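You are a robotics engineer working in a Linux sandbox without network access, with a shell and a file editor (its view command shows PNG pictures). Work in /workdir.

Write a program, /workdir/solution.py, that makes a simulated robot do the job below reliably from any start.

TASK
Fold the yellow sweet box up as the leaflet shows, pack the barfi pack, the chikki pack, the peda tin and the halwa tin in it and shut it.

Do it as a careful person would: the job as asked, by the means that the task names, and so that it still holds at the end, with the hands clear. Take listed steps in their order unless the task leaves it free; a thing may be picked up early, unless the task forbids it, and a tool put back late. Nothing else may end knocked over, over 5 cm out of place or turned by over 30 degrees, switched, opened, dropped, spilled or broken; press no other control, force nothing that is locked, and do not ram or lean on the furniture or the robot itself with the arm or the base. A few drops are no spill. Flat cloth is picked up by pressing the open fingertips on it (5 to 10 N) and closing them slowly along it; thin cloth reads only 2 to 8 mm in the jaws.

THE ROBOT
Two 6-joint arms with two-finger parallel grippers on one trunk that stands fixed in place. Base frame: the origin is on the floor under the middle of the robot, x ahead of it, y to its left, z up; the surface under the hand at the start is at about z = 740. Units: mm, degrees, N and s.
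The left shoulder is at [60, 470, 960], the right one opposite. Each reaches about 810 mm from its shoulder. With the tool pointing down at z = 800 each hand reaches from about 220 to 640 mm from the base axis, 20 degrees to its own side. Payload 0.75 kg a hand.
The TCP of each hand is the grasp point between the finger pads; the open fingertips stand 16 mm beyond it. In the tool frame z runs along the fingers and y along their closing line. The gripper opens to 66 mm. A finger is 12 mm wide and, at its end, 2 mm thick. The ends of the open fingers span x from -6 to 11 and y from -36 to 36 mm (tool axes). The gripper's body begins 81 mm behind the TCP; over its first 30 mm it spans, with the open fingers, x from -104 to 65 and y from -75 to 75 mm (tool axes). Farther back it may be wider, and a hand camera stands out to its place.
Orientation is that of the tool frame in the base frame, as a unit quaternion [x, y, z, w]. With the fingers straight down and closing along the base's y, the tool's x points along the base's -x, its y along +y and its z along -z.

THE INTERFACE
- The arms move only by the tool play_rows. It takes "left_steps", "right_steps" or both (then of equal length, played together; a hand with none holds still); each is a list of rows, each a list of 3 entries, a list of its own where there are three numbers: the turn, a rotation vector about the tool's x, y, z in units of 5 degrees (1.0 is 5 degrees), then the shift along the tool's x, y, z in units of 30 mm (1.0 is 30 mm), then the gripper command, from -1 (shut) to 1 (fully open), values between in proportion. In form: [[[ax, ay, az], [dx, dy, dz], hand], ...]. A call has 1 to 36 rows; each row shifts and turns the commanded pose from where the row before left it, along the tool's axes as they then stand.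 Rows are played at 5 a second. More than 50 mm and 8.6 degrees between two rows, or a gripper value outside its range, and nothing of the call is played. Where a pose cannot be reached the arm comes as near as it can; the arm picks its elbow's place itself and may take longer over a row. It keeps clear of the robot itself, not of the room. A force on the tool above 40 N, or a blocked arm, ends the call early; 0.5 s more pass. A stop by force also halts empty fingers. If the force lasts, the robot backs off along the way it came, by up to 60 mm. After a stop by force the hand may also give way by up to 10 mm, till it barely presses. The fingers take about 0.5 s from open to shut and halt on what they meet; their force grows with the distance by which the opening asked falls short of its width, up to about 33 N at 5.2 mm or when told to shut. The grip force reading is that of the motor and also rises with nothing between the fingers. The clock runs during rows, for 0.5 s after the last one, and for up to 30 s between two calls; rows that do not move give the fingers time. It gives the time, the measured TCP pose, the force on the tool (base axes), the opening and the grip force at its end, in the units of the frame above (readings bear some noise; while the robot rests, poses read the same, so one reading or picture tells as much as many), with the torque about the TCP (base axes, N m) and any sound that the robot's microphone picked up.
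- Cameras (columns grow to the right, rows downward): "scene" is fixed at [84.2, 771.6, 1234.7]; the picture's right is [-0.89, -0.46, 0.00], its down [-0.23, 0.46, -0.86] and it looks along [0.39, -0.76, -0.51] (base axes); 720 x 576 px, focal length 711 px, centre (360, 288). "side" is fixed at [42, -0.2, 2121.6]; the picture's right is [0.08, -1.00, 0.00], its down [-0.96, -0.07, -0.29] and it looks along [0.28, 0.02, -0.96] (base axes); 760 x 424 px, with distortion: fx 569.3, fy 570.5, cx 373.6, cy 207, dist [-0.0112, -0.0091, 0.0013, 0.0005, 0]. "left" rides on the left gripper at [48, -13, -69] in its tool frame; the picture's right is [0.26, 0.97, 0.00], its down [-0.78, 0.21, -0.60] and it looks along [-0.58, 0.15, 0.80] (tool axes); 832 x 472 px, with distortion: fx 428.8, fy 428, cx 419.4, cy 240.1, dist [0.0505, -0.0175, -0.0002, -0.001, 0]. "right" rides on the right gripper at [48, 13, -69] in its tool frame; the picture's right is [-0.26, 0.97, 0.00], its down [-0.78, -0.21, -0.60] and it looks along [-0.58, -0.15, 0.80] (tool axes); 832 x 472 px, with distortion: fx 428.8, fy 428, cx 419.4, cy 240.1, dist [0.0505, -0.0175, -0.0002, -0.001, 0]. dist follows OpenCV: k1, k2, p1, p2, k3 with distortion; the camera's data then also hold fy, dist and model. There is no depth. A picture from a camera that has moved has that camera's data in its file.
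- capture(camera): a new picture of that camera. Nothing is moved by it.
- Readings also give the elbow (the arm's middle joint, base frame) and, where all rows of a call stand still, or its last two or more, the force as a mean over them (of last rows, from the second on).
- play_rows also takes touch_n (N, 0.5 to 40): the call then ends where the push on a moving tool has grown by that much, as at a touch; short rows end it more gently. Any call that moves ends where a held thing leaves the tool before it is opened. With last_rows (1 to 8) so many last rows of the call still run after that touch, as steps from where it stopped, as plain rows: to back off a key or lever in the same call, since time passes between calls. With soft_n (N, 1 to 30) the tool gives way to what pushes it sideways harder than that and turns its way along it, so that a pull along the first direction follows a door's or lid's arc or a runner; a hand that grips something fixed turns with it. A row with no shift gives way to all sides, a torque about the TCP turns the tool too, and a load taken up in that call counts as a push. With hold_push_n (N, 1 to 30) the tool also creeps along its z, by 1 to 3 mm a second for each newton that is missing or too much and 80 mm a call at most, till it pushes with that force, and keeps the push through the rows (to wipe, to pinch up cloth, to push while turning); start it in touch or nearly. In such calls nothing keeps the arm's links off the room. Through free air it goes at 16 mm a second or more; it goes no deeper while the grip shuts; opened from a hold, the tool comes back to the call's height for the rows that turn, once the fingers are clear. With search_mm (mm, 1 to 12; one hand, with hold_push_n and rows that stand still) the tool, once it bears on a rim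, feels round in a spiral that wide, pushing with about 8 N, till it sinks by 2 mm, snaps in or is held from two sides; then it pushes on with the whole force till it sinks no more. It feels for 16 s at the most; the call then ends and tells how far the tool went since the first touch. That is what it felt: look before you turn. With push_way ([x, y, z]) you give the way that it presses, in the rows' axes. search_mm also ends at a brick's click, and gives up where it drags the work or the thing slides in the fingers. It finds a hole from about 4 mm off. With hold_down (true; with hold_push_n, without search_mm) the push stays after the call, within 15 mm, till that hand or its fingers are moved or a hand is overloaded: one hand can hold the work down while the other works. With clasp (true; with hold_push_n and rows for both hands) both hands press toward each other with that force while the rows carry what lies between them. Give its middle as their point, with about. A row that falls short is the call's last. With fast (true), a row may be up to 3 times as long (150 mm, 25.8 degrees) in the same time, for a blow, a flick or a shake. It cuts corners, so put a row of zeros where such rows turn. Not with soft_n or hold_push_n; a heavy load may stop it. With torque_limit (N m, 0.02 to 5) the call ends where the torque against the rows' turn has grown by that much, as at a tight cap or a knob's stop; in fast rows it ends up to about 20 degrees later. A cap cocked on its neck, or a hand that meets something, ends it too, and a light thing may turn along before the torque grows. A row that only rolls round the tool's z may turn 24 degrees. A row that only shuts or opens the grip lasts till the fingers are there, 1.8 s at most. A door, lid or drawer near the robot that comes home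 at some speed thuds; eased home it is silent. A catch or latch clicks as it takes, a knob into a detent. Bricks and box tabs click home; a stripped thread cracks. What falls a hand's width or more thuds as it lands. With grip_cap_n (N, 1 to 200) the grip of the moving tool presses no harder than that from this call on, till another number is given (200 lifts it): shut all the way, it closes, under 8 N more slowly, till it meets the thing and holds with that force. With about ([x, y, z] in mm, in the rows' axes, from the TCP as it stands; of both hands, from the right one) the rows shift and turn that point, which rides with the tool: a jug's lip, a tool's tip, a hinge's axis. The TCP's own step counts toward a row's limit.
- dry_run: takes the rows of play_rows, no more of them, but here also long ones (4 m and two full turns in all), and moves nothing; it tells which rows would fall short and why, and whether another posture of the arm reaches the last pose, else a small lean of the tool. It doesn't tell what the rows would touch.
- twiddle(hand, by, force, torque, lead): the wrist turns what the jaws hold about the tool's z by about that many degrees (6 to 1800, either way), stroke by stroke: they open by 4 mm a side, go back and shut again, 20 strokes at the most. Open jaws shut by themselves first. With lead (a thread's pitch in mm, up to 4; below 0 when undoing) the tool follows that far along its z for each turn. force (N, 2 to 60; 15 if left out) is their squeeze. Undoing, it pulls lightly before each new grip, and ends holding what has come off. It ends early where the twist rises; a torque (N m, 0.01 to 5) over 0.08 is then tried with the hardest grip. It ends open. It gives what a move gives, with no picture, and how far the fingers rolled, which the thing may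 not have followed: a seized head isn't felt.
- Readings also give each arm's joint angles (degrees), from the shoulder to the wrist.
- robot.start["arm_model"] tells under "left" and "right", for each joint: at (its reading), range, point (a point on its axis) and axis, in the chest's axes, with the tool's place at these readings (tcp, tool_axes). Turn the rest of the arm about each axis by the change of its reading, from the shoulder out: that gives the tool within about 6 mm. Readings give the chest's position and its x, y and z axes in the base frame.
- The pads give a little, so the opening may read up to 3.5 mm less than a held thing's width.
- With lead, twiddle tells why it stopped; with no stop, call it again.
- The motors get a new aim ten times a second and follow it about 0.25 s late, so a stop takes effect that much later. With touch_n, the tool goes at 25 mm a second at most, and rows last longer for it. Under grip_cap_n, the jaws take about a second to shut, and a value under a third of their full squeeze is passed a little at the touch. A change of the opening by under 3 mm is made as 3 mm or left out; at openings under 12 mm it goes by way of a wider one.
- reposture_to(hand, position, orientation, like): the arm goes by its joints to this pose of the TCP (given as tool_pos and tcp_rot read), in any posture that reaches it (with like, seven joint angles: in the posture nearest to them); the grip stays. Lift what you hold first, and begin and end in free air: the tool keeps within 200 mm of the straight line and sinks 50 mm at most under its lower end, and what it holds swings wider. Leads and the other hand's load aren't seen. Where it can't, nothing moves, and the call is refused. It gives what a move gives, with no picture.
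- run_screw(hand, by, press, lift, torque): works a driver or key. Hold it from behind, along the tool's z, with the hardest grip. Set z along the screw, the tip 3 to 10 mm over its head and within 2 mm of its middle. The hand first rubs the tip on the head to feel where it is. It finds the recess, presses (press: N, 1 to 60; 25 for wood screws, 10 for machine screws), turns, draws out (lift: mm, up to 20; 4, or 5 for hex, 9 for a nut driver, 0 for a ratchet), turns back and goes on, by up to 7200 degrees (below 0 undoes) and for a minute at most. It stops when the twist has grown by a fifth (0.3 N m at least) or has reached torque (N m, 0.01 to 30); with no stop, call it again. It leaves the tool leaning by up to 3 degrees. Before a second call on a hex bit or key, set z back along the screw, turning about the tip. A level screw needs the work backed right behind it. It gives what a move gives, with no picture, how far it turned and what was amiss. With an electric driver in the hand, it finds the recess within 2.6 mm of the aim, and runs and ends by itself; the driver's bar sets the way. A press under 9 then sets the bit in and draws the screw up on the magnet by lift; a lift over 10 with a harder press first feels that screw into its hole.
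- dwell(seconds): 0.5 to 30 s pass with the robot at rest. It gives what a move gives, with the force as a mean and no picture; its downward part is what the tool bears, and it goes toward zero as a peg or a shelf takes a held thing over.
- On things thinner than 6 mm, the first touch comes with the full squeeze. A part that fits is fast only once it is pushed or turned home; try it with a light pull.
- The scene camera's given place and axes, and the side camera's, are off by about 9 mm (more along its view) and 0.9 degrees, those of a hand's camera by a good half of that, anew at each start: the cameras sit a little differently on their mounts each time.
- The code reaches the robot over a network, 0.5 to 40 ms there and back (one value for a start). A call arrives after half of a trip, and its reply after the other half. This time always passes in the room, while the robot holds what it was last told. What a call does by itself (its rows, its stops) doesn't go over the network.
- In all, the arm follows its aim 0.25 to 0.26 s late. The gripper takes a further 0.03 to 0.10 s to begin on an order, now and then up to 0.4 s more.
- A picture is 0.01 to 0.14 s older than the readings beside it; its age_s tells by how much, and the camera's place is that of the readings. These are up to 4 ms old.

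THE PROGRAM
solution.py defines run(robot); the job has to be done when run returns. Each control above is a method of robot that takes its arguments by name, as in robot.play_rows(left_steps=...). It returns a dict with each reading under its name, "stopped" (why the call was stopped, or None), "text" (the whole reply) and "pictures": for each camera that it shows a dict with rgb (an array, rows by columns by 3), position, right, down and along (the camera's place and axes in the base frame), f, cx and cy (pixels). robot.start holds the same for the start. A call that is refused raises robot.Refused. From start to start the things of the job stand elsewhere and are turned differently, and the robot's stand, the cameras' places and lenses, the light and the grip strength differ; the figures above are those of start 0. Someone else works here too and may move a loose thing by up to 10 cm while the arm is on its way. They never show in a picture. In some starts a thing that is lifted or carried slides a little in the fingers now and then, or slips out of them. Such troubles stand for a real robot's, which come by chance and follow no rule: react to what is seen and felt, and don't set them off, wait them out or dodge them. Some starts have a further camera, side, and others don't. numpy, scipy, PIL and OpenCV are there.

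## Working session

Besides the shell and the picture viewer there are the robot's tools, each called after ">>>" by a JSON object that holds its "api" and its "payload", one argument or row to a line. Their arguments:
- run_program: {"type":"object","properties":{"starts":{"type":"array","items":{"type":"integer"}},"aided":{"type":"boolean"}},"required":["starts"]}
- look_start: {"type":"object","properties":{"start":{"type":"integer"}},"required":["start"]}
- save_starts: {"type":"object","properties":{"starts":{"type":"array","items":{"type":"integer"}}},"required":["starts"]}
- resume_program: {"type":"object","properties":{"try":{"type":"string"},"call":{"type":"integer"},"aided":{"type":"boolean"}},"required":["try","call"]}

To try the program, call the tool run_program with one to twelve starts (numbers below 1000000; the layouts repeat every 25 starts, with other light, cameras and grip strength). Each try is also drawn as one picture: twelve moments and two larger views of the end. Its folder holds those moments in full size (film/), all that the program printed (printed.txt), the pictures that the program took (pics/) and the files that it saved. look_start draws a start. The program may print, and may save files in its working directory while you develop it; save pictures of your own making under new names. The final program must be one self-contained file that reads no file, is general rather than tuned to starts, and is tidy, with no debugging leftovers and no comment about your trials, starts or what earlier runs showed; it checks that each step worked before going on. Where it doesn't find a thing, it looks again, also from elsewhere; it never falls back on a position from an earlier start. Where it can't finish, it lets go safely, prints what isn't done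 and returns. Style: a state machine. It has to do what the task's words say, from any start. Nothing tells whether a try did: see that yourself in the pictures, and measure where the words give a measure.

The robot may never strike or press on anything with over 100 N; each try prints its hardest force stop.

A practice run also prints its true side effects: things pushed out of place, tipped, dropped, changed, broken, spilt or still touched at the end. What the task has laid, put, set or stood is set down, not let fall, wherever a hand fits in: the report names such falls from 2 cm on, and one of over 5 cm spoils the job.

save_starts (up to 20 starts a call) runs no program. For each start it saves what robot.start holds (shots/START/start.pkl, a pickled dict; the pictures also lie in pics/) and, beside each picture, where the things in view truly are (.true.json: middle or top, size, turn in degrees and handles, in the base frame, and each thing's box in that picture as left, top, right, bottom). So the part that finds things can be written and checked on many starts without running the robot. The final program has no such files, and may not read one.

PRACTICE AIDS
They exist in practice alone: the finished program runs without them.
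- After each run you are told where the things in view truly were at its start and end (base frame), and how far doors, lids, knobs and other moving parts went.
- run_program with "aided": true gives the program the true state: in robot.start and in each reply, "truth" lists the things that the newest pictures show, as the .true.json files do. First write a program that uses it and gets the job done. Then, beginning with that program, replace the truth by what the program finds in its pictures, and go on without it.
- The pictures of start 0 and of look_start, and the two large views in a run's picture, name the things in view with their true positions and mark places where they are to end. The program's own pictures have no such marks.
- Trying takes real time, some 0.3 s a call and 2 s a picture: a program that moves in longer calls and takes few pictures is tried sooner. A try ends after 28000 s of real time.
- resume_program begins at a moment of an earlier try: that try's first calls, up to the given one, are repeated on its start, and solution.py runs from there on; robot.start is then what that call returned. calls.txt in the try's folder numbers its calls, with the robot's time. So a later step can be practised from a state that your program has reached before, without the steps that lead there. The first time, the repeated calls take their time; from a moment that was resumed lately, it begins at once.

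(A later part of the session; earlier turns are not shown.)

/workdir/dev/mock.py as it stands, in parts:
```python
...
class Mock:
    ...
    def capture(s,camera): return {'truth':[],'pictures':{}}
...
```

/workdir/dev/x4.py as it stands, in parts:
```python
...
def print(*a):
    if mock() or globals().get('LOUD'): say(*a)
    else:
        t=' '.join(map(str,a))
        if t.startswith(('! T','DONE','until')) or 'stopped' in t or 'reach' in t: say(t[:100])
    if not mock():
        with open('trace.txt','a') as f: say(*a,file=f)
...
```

>>> {"api": "run_program", "payload": {
  "starts": [13,3,5,6,8],
  "aided": true
}}

```text
start 13: the program ran to its end; ended at 1490 s after 588 calls; force stops 0; side effects: none; picture: runs/084_start13/film.png
truly, at the start (base frame, mm): yellow sweet box middle [408.0, 91.0, 741.0], turned -165.0 degrees; barfi pack middle [348.0, -486.0, 751.0], turned 25.0 degrees; yellow sweet box inside top [408.0, 90.0, 743.0], turned -165.0 degrees; chikki pack middle [358.0, -345.0, 750.0], turned 7.0 degrees; peda tin middle [390.0, 305.0, 751.0], turned -169.0 degrees; halwa tin middle [698.0, 348.0, 751.0], turned 164.0 degrees; yellow sweet box right lid wing middle [364.0, -119.0, 741.0], turned to 0.0 degrees (shut 90.0, open 0.0); yellow sweet box right back ear middle [329.0, -30.0, 741.0], turned to 0.0 degrees (shut 90.0, open 0.0); yellow sweet box lid middle [456.0, -91.0, 741.0], turned to 0.0 degrees (shut 90.0, open 0.0); yellow sweet box right front ear middle [279.0, 158.0, 741.0], turned to -0.0 degrees (shut 90.0, open 0.0); yellow sweet box front wall middle [382.0, 185.0, 741.0], turned to -0.0 degrees (shut 90.0, open 0.0); yellow sweet box back wall middle [433.0, -3.0, 741.0], turned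 to -0.0 degrees (shut 90.0, open 0.0); yellow sweet box wall top middle [375.0, 213.0, 741.0], turned to -0.0 degrees (shut 90.0, open 0.0); yellow sweet box right side middle [304.0, 64.0, 741.0], turned to -0.0 degrees (shut 90.0, open 0.0); yellow sweet box lid flap middle [479.0, -176.0, 741.0], turned to 0.0 degrees (shut 90.0, open 0.0); yellow sweet box inner wall middle [368.0, 241.0, 741.0], turned to -0.0 degrees (shut 90.0, open 0.0)
truly, at the end (base frame, mm): yellow sweet box middle [370.0, 0.0, 741.0], turned -179.0 degrees; barfi pack middle [406.0, 15.0, 754.0], turned 1.0 degrees; yellow sweet box inside top [370.0, -2.0, 743.0], turned -179.0 degrees; chikki pack middle [338.0, 19.0, 753.0], turned 0.0 degrees; halwa tin middle [339.0, -37.0, 754.0], turned 76.0 degrees; yellow sweet box wall top middle [369.0, 68.0, 793.0], turned to 88.7 degrees (shut 90.0, open 0.0); yellow sweet box front wall middle [369.0, 71.0, 767.0], turned to 89.4 degrees (shut 90.0, open 0.0); yellow sweet box back wall middle [371.0, -73.0, 767.0], turned to 87.5 degrees (shut 90.0, open 0.0); yellow sweet box left front ear middle [420.0, 69.0, 766.0], turned to 89.6 degrees (shut 90.0, open 0.0); yellow sweet box inner wall middle [369.0, 64.0, 767.0], turned to 90.5 degrees (shut 90.0, open 0.0); yellow sweet box lid flap middle [369.0, 60.0, 772.0], turned to 87.4 degrees (shut 90.0, open 0.0); yellow sweet box right front ear middle [316.0, 67.0, 767.0], turned to 89.6 degrees (shut 90.0, open 0.0); yellow sweet box left back ear middle [424.0, -68.0, 766.0], turned to 89.5 degrees (shut 90.0, open 0.0); yellow sweet box right back ear middle [318.0, -70.0, 767.0], turned to 89.4 degrees (shut 90.0, open 0.0); yellow sweet box lid middle [370.0, -8.0, 793.0], turned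 to 92.2 degrees (shut 90.0, open 0.0); yellow sweet box left lid wing middle [445.0, -3.0, 774.0], turned to 96.6 degrees (shut 90.0, open 0.0)
truly, parts that move: yellow sweet box right lid wing turns from 90 (shut) to 0 (open) degrees: 0 at the start, 0 to 163.3 on the way, 96.1 at the end; yellow sweet box right back ear turns from 90 (shut) to 0 (open) degrees: 0 at the start, -69.1 to 172 on the way, 89.4 at the end; yellow sweet box lid turns from 90 (shut) to 0 (open) degrees: 0 at the start, -0.9 to 92.3 on the way, 92.2 at the end; yellow sweet box right front ear turns from 90 (shut) to 0 (open) degrees: -0 at the start, -69.2 to 171.8 on the way, 89.6 at the end; yellow sweet box front wall turns from 90 (shut) to 0 (open) degrees: -0 at the start, -0.2 to 90.6 on the way, 89.4 at the end; yellow sweet box back wall turns from 90 (shut) to 0 (open) degrees: -0 at the start, -1.5 to 90.5 on the way, 87.5 at the end; yellow sweet box wall top turns from 90 (shut) to 0 (open) degrees: -0 at the start, -0 to 95 on the way, 88.7 at the end; yellow sweet box right side turns from 90 (shut) to 0 (open) degrees: -0 at the start, -0 to 158 on the way, 89.1 at the end
DONE 588 t=1490 {'bring the box to its place of work': 5, 'prise up the far side': 2, 'prise up the

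start 3: the program ran to its end; ended at 1613 s after 661 calls; force stops 2, the hardest at 40 N; side effects: none; picture: runs/084_start3/film.png
truly, at the start (base frame, mm): yellow sweet box middle [423.0, 17.0, 741.0], turned 31.0 degrees; barfi pack middle [414.0, -290.0, 751.0], turned -146.0 degrees; yellow sweet box inside top [422.0, 18.0, 743.0], turned 31.0 degrees; chikki pack middle [588.0, -298.0, 750.0], turned -83.0 degrees; peda tin middle [430.0, 362.0, 751.0], turned -12.0 degrees; halwa tin middle [621.0, 384.0, 751.0], turned 40.0 degrees; yellow sweet box lid middle [326.0, 180.0, 741.0], turned to -0.0 degrees (shut 90.0, open 0.0); yellow sweet box right lid wing middle [407.0, 232.0, 741.0], turned to 0.0 degrees (shut 90.0, open 0.0); yellow sweet box back wall middle [373.0, 101.0, 741.0], turned to -0.0 degrees (shut 90.0, open 0.0); yellow sweet box right back ear middle [465.0, 155.0, 741.0], turned to 0.0 degrees (shut 90.0, open 0.0); yellow sweet box lid flap middle [281.0, 255.0, 741.0], turned to 0.0 degrees (shut 90.0, open 0.0); yellow sweet box left front ear middle [381.0, -122.0, 741.0], turned to -0.0 degrees (shut 90.0, open 0.0); yellow sweet box left side middle [331.0, -38.0, 741.0], turned to -0.0 degrees (shut 90.0, open 0.0); yellow sweet box left lid wing middle [242.0, 133.0, 741.0], turned to 0.0 degrees (shut 90.0, open 0.0); yellow sweet box left back ear middle [281.0, 45.0, 741.0], turned to 0.0 degrees (shut 90.0, open 0.0); yellow sweet box right side middle [515.0, 72.0, 741.0], turned to -0.0 degrees (shut 90.0, open 0.0)
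truly, at the end (base frame, mm): yellow sweet box middle [373.0, -2.0, 741.0], turned 0.0 degrees; barfi pack middle [412.0, -17.0, 754.0], turned 179.0 degrees; yellow sweet box inside top [373.0, 0.0, 743.0], turned 0.0 degrees; chikki pack middle [337.0, -20.0, 753.0], turned 0.0 degrees; peda tin middle [407.0, 34.0, 754.0], turned -12.0 degrees; halwa tin middle [342.0, 35.0, 754.0], turned 41.0 degrees; yellow sweet box wall top middle [372.0, -71.0, 792.0], turned to 92.6 degrees (shut 90.0, open 0.0); yellow sweet box back wall middle [373.0, 71.0, 767.0], turned to 87.5 degrees (shut 90.0, open 0.0); yellow sweet box front wall middle [372.0, -74.0, 767.0], turned to 89.5 degrees (shut 90.0, open 0.0); yellow sweet box inner wall middle [372.0, -67.0, 767.0], turned to 86.6 degrees (shut 90.0, open 0.0); yellow sweet box right front ear middle [424.0, -71.0, 766.0], turned to 89.6 degrees (shut 90.0, open 0.0); yellow sweet box lid flap middle [372.0, -62.0, 773.0], turned to 87.6 degrees (shut 90.0, open 0.0); yellow sweet box left back ear middle [320.0, 66.0, 767.0], turned to 89.4 degrees (shut 90.0, open 0.0); yellow sweet box left front ear middle [320.0, -70.0, 767.0], turned to 89.6 degrees (shut 90.0, open 0.0); yellow sweet box lid middle [373.0, 5.0, 793.0], turned to 92.0 degrees (shut 90.0, open 0.0); yellow sweet box right lid wing middle [450.0, 2.0, 774.0], turned to 89.6 degrees (shut 90.0, open 0.0)
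truly, parts that move: yellow sweet box lid turns from 90 (shut) to 0 (open) degrees: -0 at the start, -1.1 to 92.3 on the way, 92 at the end; yellow sweet box right lid wing turns from 90 (shut) to 0 (open) degrees: 0 at the start, 0 to 165.7 on the way, 89.6 at the end; yellow sweet box back wall turns from 90 (shut) to 0 (open) degrees: -0 at the start, -2 to 90.5 on the way, 87.5 at the end; yellow sweet box right back ear turns from 90 (shut) to 0 (open) degrees: 0 at the start, -75 to 172 on the way, 89.5 at the end; yellow sweet box lid flap turns from 90 (shut) to 0 (open) degrees: 0 at the start, 0 to 115.1 on the way, 87.6 at the end; yellow sweet box left front ear turns from 90 (shut) to 0 (open) degrees: -0 at the start, -69 to 172 on the way, 89.6 at the end; yellow sweet box left side turns from 90 (shut) to 0 (open) degrees: -0 at the start, -0 to 157.9 on the way, 89.7 at the end; yellow sweet box left lid wing turns from 90 (shut) to 0 (open) degrees: 0 at the start, 0 to 158.4 on the way, 93.4 at the end
183 fold >> stopped in row 10 (left hand): the force on the tool passed its limit at 40 N (the readi
309 seat >> stopped in row 2 (left hand): the force on the tool passed its limit at 40 N (the readin
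397 seat >> left hand out of reach, approached as far as the arm can: row 5 (row 5: the arm would me
DONE 661 t=1612 {'clear the barfi pack': 2, 'bring the box to its place of work': 7, 'fold the far s

start 5: the program ran to its end; ended at 1672 s after 698 calls; force stops 0; side effects: none; picture: runs/084_start5/film.png
truly, at the start (base frame, mm): yellow sweet box middle [417.0, 35.0, 741.0], turned -30.0 degrees; barfi pack middle [331.0, -398.0, 751.0], turned -109.0 degrees; yellow sweet box inside top [418.0, 36.0, 743.0], turned -30.0 degrees; chikki pack middle [494.0, -306.0, 750.0], turned 118.0 degrees; peda tin middle [520.0, 356.0, 751.0], turned -73.0 degrees; halwa tin middle [342.0, 288.0, 751.0], turned -138.0 degrees; yellow sweet box left back ear middle [373.0, 172.0, 741.0], turned to 0.0 degrees (shut 90.0, open 0.0); yellow sweet box left lid wing middle [431.0, 249.0, 741.0], turned to 0.0 degrees (shut 90.0, open 0.0); yellow sweet box left side middle [325.0, 88.0, 741.0], turned to -0.0 degrees (shut 90.0, open 0.0); yellow sweet box back wall middle [466.0, 119.0, 741.0], turned to -0.0 degrees (shut 90.0, open 0.0); yellow sweet box lid middle [512.0, 199.0, 741.0], turned to -0.0 degrees (shut 90.0, open 0.0); yellow sweet box left front ear middle [276.0, 4.0, 741.0], turned to -0.0 degrees (shut 90.0, open 0.0); yellow sweet box inner wall middle [340.0, -99.0, 741.0], turned to -0.0 degrees (shut 90.0, open 0.0); yellow sweet box lid flap middle [556.0, 274.0, 741.0], turned to 0.0 degrees (shut 90.0, open 0.0); yellow sweet box right back ear middle [559.0, 65.0, 741.0], turned to 0.0 degrees (shut 90.0, open 0.0); yellow sweet box wall top middle [354.0, -74.0, 741.0], turned to -0.0 degrees (shut 90.0, open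 0.0)
truly, at the end (base frame, mm): yellow sweet box middle [368.0, 0.0, 741.0], turned 0.0 degrees; barfi pack middle [406.0, -17.0, 754.0], turned 180.0 degrees; yellow sweet box inside top [368.0, 1.0, 743.0], turned 0.0 degrees; chikki pack middle [334.0, -17.0, 753.0], turned -180.0 degrees; peda tin middle [407.0, 33.0, 754.0], turned -72.0 degrees; halwa tin middle [340.0, 36.0, 754.0], turned -138.0 degrees; yellow sweet box wall top middle [368.0, -69.0, 792.0], turned to 92.2 degrees (shut 90.0, open 0.0); yellow sweet box front wall middle [368.0, -72.0, 767.0], turned to 89.4 degrees (shut 90.0, open 0.0); yellow sweet box back wall middle [369.0, 72.0, 767.0], turned to 87.5 degrees (shut 90.0, open 0.0); yellow sweet box right front ear middle [420.0, -69.0, 767.0], turned to 89.6 degrees (shut 90.0, open 0.0); yellow sweet box inner wall middle [368.0, -65.0, 767.0], turned to 87.0 degrees (shut 90.0, open 0.0); yellow sweet box right back ear middle [422.0, 68.0, 767.0], turned to 89.5 degrees (shut 90.0, open 0.0); yellow sweet box lid flap middle [368.0, -61.0, 772.0], turned to 87.3 degrees (shut 90.0, open 0.0); yellow sweet box left front ear middle [316.0, -68.0, 767.0], turned to 89.6 degrees (shut 90.0, open 0.0); yellow sweet box lid middle [368.0, 7.0, 793.0], turned to 92.3 degrees (shut 90.0, open 0.0); yellow sweet box right lid wing middle [443.0, 3.0, 774.0], turned to 97.5 degrees (shut 90.0, open 0.0)
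truly, parts that move: yellow sweet box left back ear turns from 90 (shut) to 0 (open) degrees: 0 at the start, -70.7 to 168.2 on the way, 89.5 at the end; yellow sweet box left lid wing turns from 90 (shut) to 0 (open) degrees: 0 at the start, 0 to 160.3 on the way, 94 at the end; yellow sweet box left side turns from 90 (shut) to 0 (open) degrees: -0 at the start, -0 to 158.5 on the way, 90.8 at the end; yellow sweet box back wall turns from 90 (shut) to 0 (open) degrees: -0 at the start, -1.7 to 90.5 on the way, 87.5 at the end; yellow sweet box lid turns from 90 (shut) to 0 (open) degrees: -0 at the start, -1.3 to 92.4 on the way, 92.3 at the end; yellow sweet box left front ear turns from 90 (shut) to 0 (open) degrees: -0 at the start, -70.7 to 172 on the way, 89.6 at the end; yellow sweet box inner wall turns from 90 (shut) to 0 (open) degrees: -0 at the start, -0.1 to 136.9 on the way, 87 at the end; yellow sweet box lid flap turns from 90 (shut) to 0 (open) degrees: 0 at the start, 0 to 112.3 on the way, 87.3 at the end
75 travel >> left hand out of reach, approached as far as the arm can: row 23 (row 23: the arm would
76 rise >> left hand out of reach, approached as far as the arm can: row 1 (row 1: the arm would mee
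93 travel >> left hand out of reach, approached as far as the arm can: row 23 (row 23: the arm would
94 rise >> left hand out of reach, approached as far as the arm can: row 1 (row 1: the arm would mee
111 travel >> left hand out of reach, approached as far as the arm can: row 23 (row 23: the arm woul
112 rise >> left hand out of reach, approached as far as the arm can: row 1 (row 1: the arm would me
129 travel >> left hand out of reach, approached as far as the arm can: row 23 (row 23: the arm woul
130 rise >> left hand out of reach, approached as far as the arm can: row 1 (row 1: the arm would me
147 travel >> left hand out of reach, approached as far as the arm can: row 23 (row 23: the arm woul
148 rise >> left hand out of reach, approached as far as the arm can: row 1 (row 1: the arm would me
DONE 698 t=1672 {'move the arms freely': 10, 'bring the box to its place of work': 5, 'prise up the

start 6: the program ran to its end; ended at 1469 s after 597 calls; force stops 0; side effects: none; picture: runs/084_start6/film.png
truly, at the start (base frame, mm): yellow sweet box middle [452.0, -90.0, 741.0], turned 28.0 degrees; barfi pack middle [431.0, -435.0, 751.0], turned -175.0 degrees; yellow sweet box inside top [451.0, -89.0, 743.0], turned 28.0 degrees; chikki pack middle [326.0, -334.0, 750.0], turned 68.0 degrees; peda tin middle [360.0, 347.0, 751.0], turned -160.0 degrees; halwa tin middle [334.0, 253.0, 751.0], turned 147.0 degrees; yellow sweet box lid middle [363.0, 76.0, 741.0], turned to 0.0 degrees (shut 90.0, open 0.0); yellow sweet box left front ear middle [404.0, -227.0, 741.0], turned to -0.0 degrees (shut 90.0, open 0.0); yellow sweet box left lid wing middle [276.0, 33.0, 741.0], turned to 0.0 degrees (shut 90.0, open 0.0); yellow sweet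 box back wall middle [406.0, -5.0, 741.0], turned to -0.0 degrees (shut 90.0, open 0.0); yellow sweet box lid flap middle [321.0, 153.0, 741.0], turned to 0.0 degrees (shut 90.0, open 0.0); yellow sweet box left back ear middle [312.0, -56.0, 741.0], turned to 0.0 degrees (shut 90.0, open 0.0); yellow sweet box right lid wing middle [446.0, 125.0, 741.0], turned to 0.0 degrees (shut 90.0, open 0.0); yellow sweet box inner wall middle [525.0, -227.0, 741.0], turned to -0.0 degrees (shut 90.0, open 0.0); yellow sweet box wall top middle [512.0, -202.0, 741.0], turned to -0.0 degrees (shut 90.0, open 0.0); yellow sweet box front wall middle [498.0, -176.0, 741.0], turned to -0.0 degrees (shut 90.0, open 0.0)
truly, at the end (base frame, mm): yellow sweet box middle [369.0, 9.0, 741.0], turned -1.0 degrees; chikki pack middle [331.0, -7.0, 753.0], turned -1.0 degrees; peda tin middle [400.0, 45.0, 754.0], turned -169.0 degrees; halwa tin middle [338.0, 44.0, 754.0], turned 146.0 degrees; yellow sweet box wall top middle [368.0, -60.0, 793.0], turned to 88.8 degrees (shut 90.0, open 0.0); yellow sweet box back wall middle [370.0, 81.0, 767.0], turned to 87.5 degrees (shut 90.0, open 0.0); yellow sweet box front wall middle [367.0, -63.0, 767.0], turned to 89.5 degrees (shut 90.0, open 0.0); yellow sweet box left back ear middle [317.0, 78.0, 767.0], turned to 89.5 degrees (shut 90.0, open 0.0); yellow sweet box right back ear middle [422.0, 76.0, 767.0], turned to 89.5 degrees (shut 90.0, open 0.0); yellow sweet box right front ear middle [419.0, -61.0, 767.0], turned to 89.6 degrees (shut 90.0, open 0.0); yellow sweet box inner wall middle [368.0, -57.0, 767.0], turned to 91.6 degrees (shut 90.0, open 0.0); yellow sweet box lid flap middle [368.0, -52.0, 772.0], turned to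 86.2 degrees (shut 90.0, open 0.0); yellow sweet box left front ear middle [315.0, -59.0, 767.0], turned to 89.6 degrees (shut 90.0, open 0.0); yellow sweet box lid middle [369.0, 16.0, 793.0], turned to 92.3 degrees (shut 90.0, open 0.0); yellow sweet box left lid wing middle [294.0, 14.0, 773.0], turned to 96.3 degrees (shut 90.0, open 0.0); yellow sweet box right lid wing middle [444.0, 11.0, 773.0], turned to 94.6 degrees (shut 90.0, open 0.0)
truly, parts that move: yellow sweet box lid turns from 90 (shut) to 0 (open) degrees: 0 at the start, -1 to 92.4 on the way, 92.3 at the end; yellow sweet box left front ear turns from 90 (shut) to 0 (open) degrees: -0 at the start, -68.1 to 172 on the way, 89.6 at the end; yellow sweet box left lid wing turns from 90 (shut) to 0 (open) degrees: 0 at the start, 0 to 162.5 on the way, 96.3 at the end; yellow sweet box back wall turns from 90 (shut) to 0 (open) degrees: -0 at the start, -1.1 to 90.5 on the way, 87.5 at the end; yellow sweet box lid flap turns from 90 (shut) to 0 (open) degrees: 0 at the start, 0 to 117.3 on the way, 86.2 at the end; yellow sweet box left back ear turns from 90 (shut) to 0 (open) degrees: 0 at the start, -68 to 163.5 on the way, 89.5 at the end; yellow sweet box right lid wing turns from 90 (shut) to 0 (open) degrees: 0 at the start, 0 to 172 on the way, 94.6 at the end; yellow sweet box inner wall turns from 90 (shut) to 0 (open) degrees: -0 at the start, -0 to 136 on the way, 91.6 at the end
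88 stopped: the peda tin is no longer where it was seen
181 prise >> right hand out of reach, approached as far as the arm can: row 9 (row 9: the arm can't 
DONE 597 t=1468 {'clear the peda tin': 2, 'move the arms freely': 2, 'bring the box to its place of

start 8: the program ran to its end; ended at 1536 s after 604 calls; force stops 0; side effects: none; picture: runs/084_start8/film.png
truly, at the start (base frame, mm): yellow sweet box middle [423.0, -68.0, 741.0], turned 0.0 degrees; barfi pack middle [489.0, -401.0, 751.0], turned -99.0 degrees; yellow sweet box inside top [423.0, -66.0, 743.0], turned 0.0 degrees; chikki pack middle [600.0, -330.0, 750.0], turned 40.0 degrees; peda tin middle [649.0, 301.0, 751.0], turned 93.0 degrees; halwa tin middle [472.0, 346.0, 751.0], turned -29.0 degrees; yellow sweet box lid flap middle [422.0, 209.0, 741.0], turned to 0.0 degrees (shut 90.0, open 0.0); yellow sweet box lid middle [422.0, 121.0, 741.0], turned to 0.0 degrees (shut 90.0, open 0.0); yellow sweet box left lid wing middle [326.0, 124.0, 741.0], turned to 0.0 degrees (shut 90.0, open 0.0); yellow sweet box front wall middle [423.0, -165.0, 741.0], turned to -0.0 degrees (shut 90.0, open 0.0); yellow sweet box wall top middle [423.0, -194.0, 741.0], turned to -0.0 degrees (shut 90.0, open 0.0); yellow sweet box left front ear middle [316.0, -166.0, 741.0], turned to -0.0 degrees (shut 90.0, open 0.0); yellow sweet box inner wall middle [423.0, -223.0, 741.0], turned to -0.0 degrees (shut 90.0, open 0.0); yellow sweet box left side middle [316.0, -68.0, 741.0], turned to -0.0 degrees (shut 90.0, open 0.0); yellow sweet box right lid wing middle [519.0, 125.0, 741.0], turned to 0.0 degrees (shut 90.0, open 0.0); yellow sweet box back wall middle [423.0, 29.0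, 741.0], turned to -0.0 degrees (shut 90.0, open 0.0)
truly, at the end (base frame, mm): yellow sweet box middle [376.0, -7.0, 741.0], turned -2.0 degrees; barfi pack middle [412.0, -23.0, 754.0], turned 178.0 degrees; yellow sweet box inside top [377.0, -5.0, 743.0], turned -2.0 degrees; chikki pack middle [342.0, -24.0, 753.0], turned -2.0 degrees; peda tin middle [410.0, 34.0, 754.0], turned 156.0 degrees; halwa tin middle [346.0, 33.0, 754.0], turned -30.0 degrees; yellow sweet box wall top middle [374.0, -75.0, 792.0], turned to 92.9 degrees (shut 90.0, open 0.0); yellow sweet box front wall middle [374.0, -78.0, 767.0], turned to 89.5 degrees (shut 90.0, open 0.0); yellow sweet box back wall middle [379.0, 66.0, 767.0], turned to 87.5 degrees (shut 90.0, open 0.0); yellow sweet box right front ear middle [426.0, -77.0, 767.0], turned to 89.6 degrees (shut 90.0, open 0.0); yellow sweet box inner wall middle [374.0, -72.0, 767.0], turned to 87.5 degrees (shut 90.0, open 0.0); yellow sweet box lid flap middle [374.0, -67.0, 772.0], turned to 86.2 degrees (shut 90.0, open 0.0); yellow sweet box left front ear middle [322.0, -73.0, 767.0], turned to 89.6 degrees (shut 90.0, open 0.0); yellow sweet box left back ear middle [326.0, 64.0, 767.0], turned to 89.4 degrees (shut 90.0, open 0.0); yellow sweet box right back ear middle [432.0, 60.0, 767.0], turned to 89.4 degrees (shut 90.0, open 0.0); yellow sweet box lid middle [377.0, 1.0, 793.0], turned to 92.3 degrees (shut 90.0, open 0.0)
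truly, parts that move: yellow sweet box lid flap turns from 90 (shut) to 0 (open) degrees: 0 at the start, 0 to 114.9 on the way, 86.2 at the end; yellow sweet box lid turns from 90 (shut) to 0 (open) degrees: 0 at the start, -1.3 to 92.4 on the way, 92.3 at the end; yellow sweet box left lid wing turns from 90 (shut) to 0 (open) degrees: 0 at the start, 0 to 160.4 on the way, 91.5 at the end; yellow sweet box front wall turns from 90 (shut) to 0 (open) degrees: -0 at the start, -0.2 to 90.5 on the way, 89.5 at the end; yellow sweet box wall top turns from 90 (shut) to 0 (open) degrees: -0 at the start, -0 to 95 on the way, 92.9 at the end; yellow sweet box left front ear turns from 90 (shut) to 0 (open) degrees: -0 at the start, -69.9 to 164.2 on the way, 89.6 at the end; yellow sweet box inner wall turns from 90 (shut) to 0 (open) degrees: -0 at the start, -0 to 136.8 on the way, 87.5 at the end; yellow sweet box left side turns from 90 (shut) to 0 (open) degrees: -0 at the start, -0 to 158.2 on the way, 89.5 at the end
493 stopped: the chikki pack is no longer where it was seen
DONE 604 t=1536 {'bring the box to its place of work': 3, 'prise up the far side': 2, 'prise up the
```

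```bash
cd /workdir; cut -c1-200 runs/084_start3/trace.txt | head -90; echo; sed -n 1,45p runs/084_start5/trace.txt | cut -c1-260
```

```text
4 == calibrate t=6
69 == find_sweets t=170
calibrated 28 rms 2.0 max 3.5
72 peer barfi [ 415. -283.] 0.6:[ 416. -285.   34.] e [1.6 4.9] 0 z 11.0 t 0
74 peer chikk [ 588. -290.] 0.6:[ 590. -292.   97.] e [1.7 6.5] 0 z 10.0 t 0
76 peer peda  [425. 356.] 0.4:[428. 366.  13.] e [-2.   4.2]  z 11.0 t 0
79 peer halwa [616. 385.] 0.4:[618. 388.   6.] 4.2:[642. 573.   4.] e [-2.5  3.6]  z 11.0 t 0
85 look 0.98 [422 20 31] e-0.9,3.3,0.1
85 == fold_sides t=207
87 peer barfi [ 416. -285.] 0.6:[ 415. -285.   34.] e [1.2 4.9] 0 z 11.0 t 0
90 above barfi 2.1:[0.4 0.4] -0
100 peer barfi [ 425. -310.] 0.6:[ 424. -310.   34.] e [1.4 5.1] 0 z 11.0 t 0
105 look 0.98 [422 20 31] e-1.0,3.3,0.1
115 look 0.98 [407 -33 9] e-0.3,3.2,0.2
125 look 0.97 [401 -36 4] e-0.4,4.0,-0.0
139 look 0.97 [400 -36 4] e-0.5,3.5,0.0 to=9(2) in=9(17)
153 look 0.96 [400 -36 4] e-0.6,2.9,0.1 ns=21(20)
168 look 0.96 [399 -36 3] e-0.8,2.5,0.5 fs=14(14)
183 fold >> stopped in row 10 (left hand): the force on the tool passed its limit at 40 N (the readings are from after the
191 look 0.95 [369 -33 -3] e-0.3,3.1,0.2 in=11(16) fs=71(71) ns=93(92) nfe=-39(-37) nbe=-37(-37)
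201 look 0.95 [394 -30 -2] e-0.1,3.6,0.1
217 look 0.96 [390 -30 -4] e-0.3,3.7,0.5 fs=94(93) ffe=-40(-38) fbe=-38(-38)
217 == fold_ears t=527
233 look 0.96 [390 -30 -4] e-0.7,2.5,0.5 ffe=99(88) fbe=-30(-30)
249 look 0.99 [388 -33 -5] e-0.5,3.0,0.5 ffe=93(88) nfe=96(89) nbe=-29(-30)
264 look 0.97 [389 -34 -4] e-0.1,3.4,0.6 ffe=98(88) nfe=99(89) nbe=76(87)
280 look 0.90 [389 -35 -3] e-0.0,3.3,0.7 ffe=107(88) fbe=73(89) nfe=101(89) nbe=81(86)
280 == roll_front t=707
309 seat >> stopped in row 2 (left hand): the force on the tool passed its limit at 40 N (the readings are from after the 
  !call 310 hands 5 table 90 margin 14 x 219 leaflet 156 recover let_go let_go
  !call 311 hands 5 table 160 margin 16 x 219 leaflet 189 look part rise
318 look 0.88 [391 -118 -4] e0.3,5.8,0.6 fr=31(52) to=33(37) in=78(82) ffe=3(88) fbe=83(89) nfe=88(89) nbe=4(86)
318 == fold_sides t=780
321 peer barfi [ 424. -310.] 0.6:[ 424. -310.   34.] e [1.2 4.9] 0 z 11.0 t 0
324 above barfi 2.1:[0.  0.1] -0
335 peer barfi [ 425. -350.] 0.7:[ 427. -350.   34.] e [1.7 4.3] 1 z 11.0 t 0
340 look 0.89 [391 -119 -4] e-0.0,5.2,0.5 ffe=0(88) nbe=8(86)
350 look 0.91 [398 -37 -1] e0.1,4.9,0.3 ffe=81(88) nfe=82(89)
350 == fold_ears t=843
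365 look 0.99 [420 -43 7] e-1.4,5.7,0.4 fr=44(48) ffe=88(88) fbe=89(88) nfe=77(89) nbe=80(91)
365 == roll_front t=882
375 look 0.99 [400 -31 2] e-1.0,4.9,0.8 to=38(39) fbe=84(88) nfe=88(89) nbe=82(91)
395 seat >> heard: click, click
397 seat >> left hand out of reach, approached as far as the arm can: row 5 (row 5: the arm would meet the other arm; shor
406 look 0.99 [397 -35 1] e-0.6,5.0,0.7 fr=91(90) to=95(84) in=94(95) ffe=85(90) ns=90(90) nbe=84(90)
406 == fold_wings t=969
416 look 1.00 [398 -57 1] e-0.1,4.6,-0.0 to=90(82) in=90(97) ffe=90(90) nbe=88(90)
430 look 1.00 [398 -61 0] e0.3,4.9,0.3 fbe=81(88) nbe=82(88) nw=29(30)
444 look 1.00 [397 -63 1] e0.3,4.5,0.7 to=90(93) in=90(86) fw=11(11)
458 look 0.99 [396 -64 1] e0.5,5.1,-0.2 fbe=85(88) fw=34(35)
472 look 0.99 [397 -63 1] e-0.1,4.9,-0.1 fl=28(28)
511 look 0.99 [399 -62 3] e0.2,5.1,0.7 fl=61(60) fw=90(89) nw=94(94)
511 == raise_lid t=1233
521 look 0.99 [370 13 1] e-0.1,4.8,0.6 fbe=82(88)
535 look 0.98 [369 8 1] e-0.2,4.0,0.6 ba=30(29) fbe=78(89) nbe=70(88)
535 == pack t=1303
538 peer barfi [ 427. -350.] 0.6:[ 427. -349.   34.] e [1.8 5. ] 1 z 11.0 t 0
543 above barfi 2.2:[-0.1 -0.9] -1
556 look 0.98 [368 8 1] e-0.5,3.9,0.6 nbe=75(89)
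559 peer barfi [404.  -8.] 1.5:[407.  -6.   0.] e [-0.7  4.6] 0 z 14.0 t 0
563 peer chikk [ 590. -292.] 0.6:[ 589. -292.   97.] e [1.1 6.4] 0 z 10.0 t 0
568 above chikk 2.0:[ 0.5 -0.7] 0
580 look 0.99 [369 8 1] e-0.5,4.0,0.6
583 peer chikk [333.  -9.] 1.5:[333. -11.  -0.] e [-1.2  3.4] -1 z 13.0 t 0
586 peer peda  [428. 366.] 0.2:[428. 366.  -2.] e [-2.5  3.8]  z 11.0 t 0
592 above peda  1.6:[-1.3  2.5] 3
605 look 0.99 [369 8 1] e0.0,4.2,0.6 fl=63(60)
609 peer peda  [398.  45.] 1.4:[397.  44.  63.] e [-0.3  3.8]  z 14.0 t 0
613 peer halwa [618. 388.] 0.4:[618. 387.  12.] 4.5:[644. 573. -15.] e [-2.6  3.4]  z 11.0 t 0
619 above halwa 1.4:[-0.5  3.2] -23
632 look 0.99 [369 8 1] e-0.5,3.9,0.6
635 peer halwa [339.  45.] 0.8:[339.  42. -62.] 15.6:[260.  44. 253.] e [-0.3  2.2]  z 14.0 t 0
635 == shut t=1538
660 look 0.99 [372 2 0] e-1.1,3.7,0.2 ba=88(88) li=91(92) fl=90(88) fbe=86(90) nbe=116(89)
DONE 661 t=1612 {'clear the barfi pack': 2, 'bring the box to its place of work': 7, 'fold the far side': 2, 'move the arms freely': 3, 'fold the near back ear': 2, 'lock the front wall': 2, 'prise up

4 == calibrate t=7
67 == find_sweets t=164
calibrated 28 rms 1.7 max 2.9
70 peer barfi [ 332. -396.] 0.5:[ 332. -399.   71.] e [ 0.8 -1.1] 0 z 11.0 t 0
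72 peer chikk [ 495. -305.] 0.6:[ 494. -306.  118.] e [ 0.5 -0.2] 0 z 10.0 t 0
74 peer peda  [517. 355.] 0.3:[518. 355.  -4.] e [-1.6 -1.4]  z 11.0 t 0
75 travel >> left hand out of reach, approached as far as the arm can: row 23 (row 23: the arm would meet the robot's body;
76 rise >> left hand out of reach, approached as far as the arm can: row 1 (row 1: the arm would meet the robot's body; s
83 look 0.97 [417 35 -30] e-0.3,-0.4,0.1
calibrated 28 rms 1.7 max 2.9
88 peer barfi [ 332. -396.] 0.6:[ 332. -400.   71.] e [ 1.3 -1.8] 0 z 11.0 t 0
90 peer chikk [ 495. -305.] 0.6:[ 495. -307.  118.] e [ 1.4 -0.5] 0 z 10.0 t 0
92 peer peda  [517. 355.] 0.3:[518. 354.  -2.] e [-2.1 -1.8]  z 11.0 t 0
93 travel >> left hand out of reach, approached as far as the arm can: row 23 (row 23: the arm would meet the robot's body;
94 rise >> left hand out of reach, approached as far as the arm can: row 1 (row 1: the arm would meet the robot's body; s
101 look 0.97 [417 35 -30] e-0.1,-0.4,0.2
calibrated 28 rms 1.7 max 2.9
106 peer barfi [ 332. -396.] 0.6:[ 332. -400.   71.] e [ 0.9 -1.7] 0 z 11.0 t 0
108 peer chikk [ 495. -305.] 0.5:[ 496. -307.  118.] e [ 1.6 -0.9] 0 z 10.0 t 0
110 peer peda  [517. 355.] 0.3:[518. 355.   1.] e [-1.5 -1.1]  z 11.0 t 0
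111 travel >> left hand out of reach, approached as far as the arm can: row 23 (row 23: the arm would meet the robot's body;
112 rise >> left hand out of reach, approached as far as the arm can: row 1 (row 1: the arm would meet the robot's body; s
119 look 0.98 [417 34 -30] e0.0,-0.7,0.1
calibrated 28 rms 1.7 max 2.9
124 peer barfi [ 332. -395.] 0.6:[ 332. -400.   71.] e [ 1.4 -2. ] 0 z 11.0 t 0
126 peer chikk [ 495. -305.] 0.5:[ 495. -307.  118.] e [ 1.5 -0.5] 0 z 10.0 t 0
128 peer peda  [517. 355.] 0.3:[520. 355.  -3.] e [-0.3 -1.1]  z 11.0 t 0
129 travel >> left hand out of reach, approached as far as the arm can: row 23 (row 23: the arm would meet the robot's body;
130 rise >> left hand out of reach, approached as far as the arm can: row 1 (row 1: the arm would meet the robot's body; s
137 look 0.98 [417 35 -30] e-0.2,-0.5,0.1
calibrated 28 rms 1.7 max 2.9
142 peer barfi [ 332. -395.] 0.5:[ 332. -399.   71.] e [ 1.2 -1.4] 0 z 11.0 t 0
144 peer chikk [ 495. -305.] 0.6:[ 495. -306.  118.] e [ 0.8 -0.5] 0 z 10.0 t 0
146 peer peda  [517. 355.] 0.3:[519. 355.  -2.] e [-1.4 -1.2]  z 11.0 t 0
147 travel >> left hand out of reach, approached as far as the arm can: row 23 (row 23: the arm would meet the robot's body;
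148 rise >> left hand out of reach, approached as far as the arm can: row 1 (row 1: the arm would meet the robot's body; s
155 look 0.98 [417 35 -30] e-0.3,-0.4,0.1
calibrated 28 rms 1.7 max 2.9
160 peer barfi [ 332. -395.] 0.6:[ 332. -400.   71.] e [ 1.2 -1.7] 0 z 11.0 t 0
162 peer chikk [ 495. -305.] 0.6:[ 495. -307.  118.] e [ 0.8 -0.6] 0 z 10.0 t 0
164 peer peda  [517. 355.] 0.4:[519. 355.  -3.] e [-0.8 -1.3]  z 11.0 t 0
166 peer halwa [342. 286.] 1.0:[342. 287.   3.] 42.8:[211. 309. -43.] e [-0.1 -1.2]  z 11.0 t 0
171 look 0.97 [417 35 -30] e-0.2,-0.3,0.1
171 == fold_sides t=364
173 peer halwa [342. 287.] 1.0:[342. 287.   7.] 42.4:[210. 308.   7.] e [ 0.2 -0.8]  z 11.0 t 0
```

View /workdir/runs/084_start3/film.png

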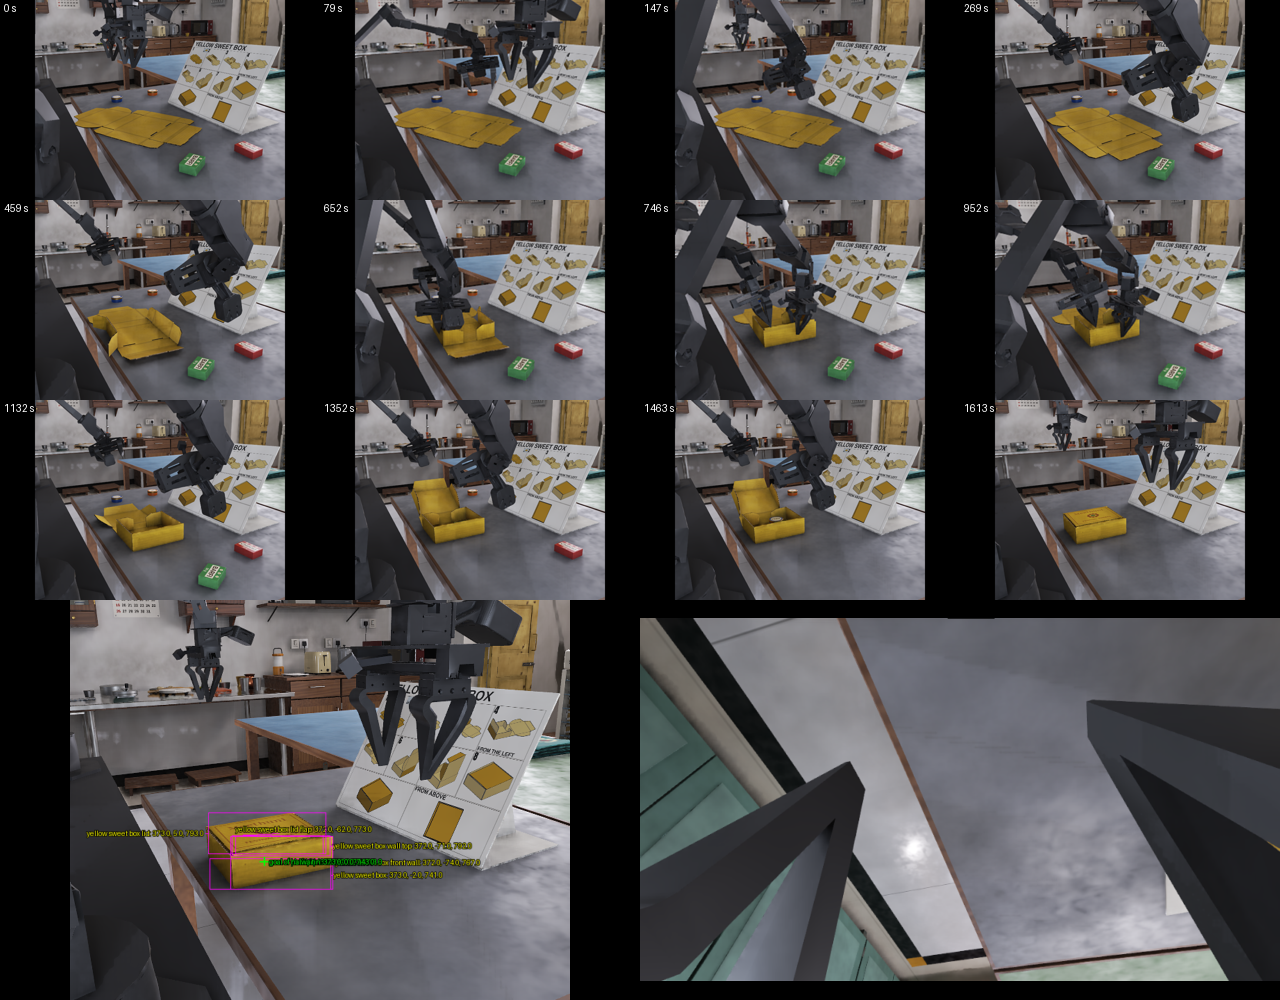

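```bash
cd /workdir; grep -n "^75 \|^76 " runs/084_start5/calls.txt | cut -c1-400; grep -A1 "^17[0-9] \|^18[0-5] " runs/084_start3/log.txt | cut -c1-150 | grep -v '^--'; echo; grep -A1 "^29[0-9] \|^30[0-9] \|^31[0-2] " runs/084_start3/log.txt | cut -c1-150| grep -v '^--'; echo;  grep -A1 "^38[6-9] \|^39[0-9] " runs/084_start3/log.txt | cut -c1-150| grep -v '^--'
```

```text
75:75 187.2 s play_rows
76:76 187.9 s play_rows
170 play fold_sides.hold.approach l F[-5  6  2] w0 g26 r F[ 4  1 -3] w66 g0
      l e[-1.2 -0.2 -0.4]
171 play fold_sides.hold l F[ 5 -7 20] w0 g26 r F[ 4  0 -2] w66 g0
      l e[-0.4 -1.8 -0.1]
172 play push_up.approach.travel l F[ 4 -6 21] w0 g25 r F[-3 -6  2] w66 g0
      r e[-0.9 -0.1 -2.5]
173 play fold.push_up.approach l F[ 4 -6 21] w0 g26 r F[0 1 4] w66 g0
      r e[-0.1  0.7  0.3]
174 play fold.fold.push_up l F[ 4 -6 21] w0 g25 r F[-7 -9  7] w66 g2
      r e[-2.1 -3.5 -2.8]
175 play fold.fold.push_up l F[ 3 -4 22] w0 g25 r F[-3  1 -9] w51 g1
      r e[-0.9  0.7 -3.4]
176 play fold_sides.fold.fold l F[ 4 -4 21] w0 g26 r F[-10  -9  23] w20 g0
      r e[1.8 2.5 6.6]
177 dwel fold.fold.wait l F[ 2 -4 21] w0 g26 r F[-2 -2 10] w20 g0
178 play fold_sides.fold.fold l F[ 2 -3 22] w0 g26 r F[ 0 -1 -5] w48 g0
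      r e[ 1.5 -2.  -4.2]
179 play push_up.approach.travel l F[ 2 -4 22] w0 g25 r F[-15 -10   0] w66 g0
      r e[ 2.3 -1.6  0. ]
180 play fold.push_up.approach l F[ 2 -2 22] w0 g25 r F[-5 -5  2] w66 g0
      r e[ 3.6 -0.1  3.2]
181 play fold.fold.push_up l F[ 3 -3 22] w0 g26 r F[-10  -9   6] w66 g0
      r e[ 3.6 -2.6  0.5]
182 play fold.fold.push_up l F[ 2 -2 22] w0 g26 r F[15  8 -3] w51 g1
      r e[ 2.4 -1.4  0.9]
183 play fold_sides.fold.fold l F[-3  4  1] w0 g0 r F[10  6  2] w20 g0
      r e[ 7.7 -3.8 12.3]
184 play recover.let_go.let_go l F[ 6 -7 -4] w16 g0 r F[ 3  3 -4] w36 g0
      l e[-2.7  0.7 -4.2] r e[-2.6  1.4 -5. ]
185 play look.part.rise l F[ 1 -1 -6] w16 g0 r F[ 5  3 -4] w36 g0
      l e[-1.7  0.7 -5.3]

290 play roll_front.seat.rise l F[-1  0 -5] w0 g26 r F[-5 -6  0] w22 g9
      l e[-0.3 -0.6 -0.7]
291 play roll_front.seat.travel l F[-3  8  2] w0 g25 r F[-4 -5  0] w22 g8
      l e[ 1.1 -0.1 -0. ]
292 play roll_front.seat l F[-5 11  0] w0 g25 r F[-2 -4  0] w22 g8
      l e[-0.8  0.5  1. ]
293 play roll_front.seat l F[-3  5  8] w0 g26 r F[-4 -4  0] w22 g7
      l e[-1.1  0.5  0.7]
294 play roll_front.seat l F[ 0 -1 19] w0 g25 r F[-3 -5  0] w21 g6
      l e[-1.6 -0.4  1.4]
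295 dwel roll_front.seat.wait l F[ 0 -2 21] w0 g25 r F[-2 -3  0] w21 g6
296 play roll_front.seat l F[-1  2 19] w0 g25 r F[3 3 1] w20 g6
      r e[ 0.4 -0.4 -0.5]
297 play roll_front.seat l F[-2  4 26] w0 g26 r F[3 3 1] w18 g6
      l e[-1.2  0.9 -0. ]
298 dwel roll_front.seat.wait l F[ 0  4 27] w0 g26 r F[2 2 2] w17 g7
299 play roll_front.seat l F[-1  2 26] w0 g25 r F[ 7  8 -1] w15 g4
      r e[ 0.6 -0.9 -2.3]
300 play roll_front.seat l F[-3  8 29] w0 g25 r F[6 6 4] w13 g7
      l e[-1.3  2.5 -0.6]
301 dwel roll_front.seat.wait l F[-4  8 30] w0 g24 r F[2 1 0] w10 g5
302 play roll_front.seat l F[-2  6 29] w0 g26 r F[ 8 10  8] w8 g12
      r e[ 0.7 -1.  -3.7]
303 play roll_front.seat l F[-1  5 32] w0 g26 r F[7 8 6] w8 g13
      l e[-1.1  4.1 -3. ]
304 dwel roll_front.seat.wait l F[-2  5 32] w0 g25 r F[7 8 7] w8 g13
305 play roll_front.seat l F[-2  5 33] w0 g25 r F[ 9 10  9] w8 g13
      r e[ 0.9 -0.4 -4.2]
306 play roll_front.seat l F[-5 12 33] w0 g25 r F[ 9 10  9] w9 g13
      l e[-2.2  4.1 -2.8]
307 dwel roll_front.seat.wait l F[-6 12 35] w0 g25 r F[8 8 9] w9 g13
308 play roll_front.seat l F[-5 11 34] w0 g26 r F[ 7  9 20] w9 g14
      r e[ 0.6 -1.4 -6. ]
309 play roll_front.seat l F[-2  4  1] w0 g0 r F[-2 -1  1] w9 g13
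      l e[ 0.3  3.7 -0.8]
310 play recover.let_go.let_go l F[ 2 -3 -4] w16 g0 r F[ 0  0 -6] w25 g1
      l e[-2.1 -0.7 -5. ] r e[-1.7 -1.4 -4.8]
311 play look.part.rise l F[ 2 -4 -4] w16 g0 r F[ 0  1 -5] w25 g1
      r e[-0.7 -1.6 -4.9]
312 play recover.look.part l F[  5 -11  -1] w16 g0 r F[ 8  8 -2] w25 g0
      l e[-3.4 -0.7 -6. ] r e[-0.  -1.1 -2.8]

386 play roll_front.seat.travel l F[-5 10  1] w0 g26 r F[ 2  1 12] w9 g8
      l e[1.3 0.3 1.8]
387 play roll_front.seat l F[-6 13  0] w0 g26 r F[ 2  3 11] w9 g8
      l e[1.5 0.8 2.7]
388 play roll_front.seat l F[0 1 6] w0 g26 r F[ 2  1 12] w9 g9
      l e[-0.8  2.4 -2.1]
389 play roll_front.seat l F[ 1 -4 18] w0 g26 r F[3 2 9] w9 g8
      l e[-0.5  2.4 -2. ]
390 dwel roll_front.seat.wait l F[ 2 -4 19] w0 g26 r F[ 3  2 10] w9 g8
391 play roll_front.seat l F[ 1 -4 19] w0 g26 r F[4 2 0] w9 g9
      r e[-0.3 -0.6 -3.3]
392 play roll_front.seat l F[ 2 -7 26] w0 g26 r F[5 2 0] w9 g9
      l e[-0.4  2.3 -1.5]
393 dwel roll_front.seat.wait l F[ 4 -6 25] w0 g26 r F[2 3 0] w9 g9
394 play roll_front.seat l F[ 3 -6 25] w0 g26 r F[ 3  4 13] w9 g9
      r e[-0.9 -1.9 -5.6]
395 play roll_front.seat l F[ 2 -3 27] w0 g26 r F[ 4  3 10] w9 g10
      l e[-0.9  3.8 -4.1]
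396 dwel roll_front.seat.wait l F[ 1  2 26] w0 g26 r F[ 4  5 10] w9 g9
397 play roll_front.seat l F[ 1 -1 -5] w0 g26 r F[ 2  3 12] w9 g9
      l e[ 0.7 -0.  -7.2]
398 play recover.let_go.let_go l F[ 1  0 -6] w16 g0 r F[ 1  0 -4] w25 g0
      l e[ 2.6  0.5 10.8] r e[ -6.5  -7.6 -21.1]
399 play look.part.rise l F[ 1 -1 -4] w16 g0 r F[ 1 -1 -5] w25 g0
      r e[ -5.7  -6.7 -20.8]
```

```bash
cd /workdir; ls runs/084_start5 | head -30; head -c 600 runs/084_start5/calls.txt; for s in 13 5 6 8; do grep -c . runs/084_start$s/trace.txt; tail -1 runs/084_start$s/trace.txt; grep "seat\|roll" runs/084_start$s/trace.txt | cut -c1-100; done
```

```text
calls.txt
film
film.png
log.txt
look083.pkl
look101.pkl
look119.pkl
look137.pkl
look155.pkl
look171.pkl
look191.pkl
look201.pkl
look211.pkl
look225.pkl
look239.pkl
look253.pkl
look267.pkl
look290.pkl
look300.pkl
look316.pkl
look332.pkl
look347.pkl
look363.pkl
look396.pkl
look406.pkl
look420.pkl
look434.pkl
look448.pkl
look462.pkl
look476.pkl
1 5.8 s play_rows
2 6.5 s reposture_to
3 7.3 s reposture_to
4 7.3 s capture
5 15.7 s play_rows
6 16.4 s play_rows
7 16.4 s capture
8 20.1 s play_rows
9 20.1 s capture
10 26.0 s play_rows
11 26.0 s capture
12 29.5 s play_rows
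13 29.5 s capture
14 35.3 s play_rows
15 35.3 s capture
16 43.2 s play_rows
17 45.5 s play_rows
18 45.5 s capture
19 49.4 s play_rows
20 49.4 s capture
21 53.7 s play_rows
22 53.7 s capture
23 57.9 s play_rows
24 57.9 s capture
25 61.2 s play_rows
26 61.2 s capture
27 66.2 s play_rows
28 66.2 s capture
29 72.5 s play_rows
30 72.5 s capture
31 77.0 s play_rows
32 77.0 s cap60
DONE 588 t=1490 {'bring the box to its place of work': 5, 'prise up the far side': 2, 'prise up the far wing': 2, 'fold the far wing': 2}
265 == roll_front t=680
291 seat >> heard: click, click
97
DONE 698 t=1672 {'move the arms freely': 10, 'bring the box to its place of work': 5, 'prise up the far side': 2, 'prise up the near wing': 2, 'prise up the far wing': 2, 'prise up the flap': 2, 'fold the far wing': 2}
363 == roll_front t=854
386 seat >> heard: click, click
70
DONE 597 t=1468 {'clear the peda tin': 2, 'move the arms freely': 2, 'bring the box to its place of work': 3, 'prise up the near wing': 2, 'prise up the far wing': 2, 'fold the far wing': 2}
274 == roll_front t=666
300 seat >> heard: click, click
65
DONE 604 t=1536 {'bring the box to its place of work': 3, 'prise up the far side': 2, 'prise up the far wing': 2, 'fold the far wing': 4, 'pack the chikki pack': 2}
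246 == roll_front t=648
265 seat >> heard: click, click
```

```bash
cd /workdir; cat > solution.py <<'E'
import cv2
def run(robot):
    T={}
    for cam in ('scene','left','right'):
        r=robot.capture(camera=cam)
        cv2.imwrite('c_%s.png'%cam, r['pictures'][cam]['rgb'][:,:,::-1])
        for t in r['truth']: T[t['name']]=t
    for n,t in T.items():
        if 'box' in n: print(n[17:], t.get('now'), t['centre'], t.get('tilt'))
E
```

```text
(no output)
```

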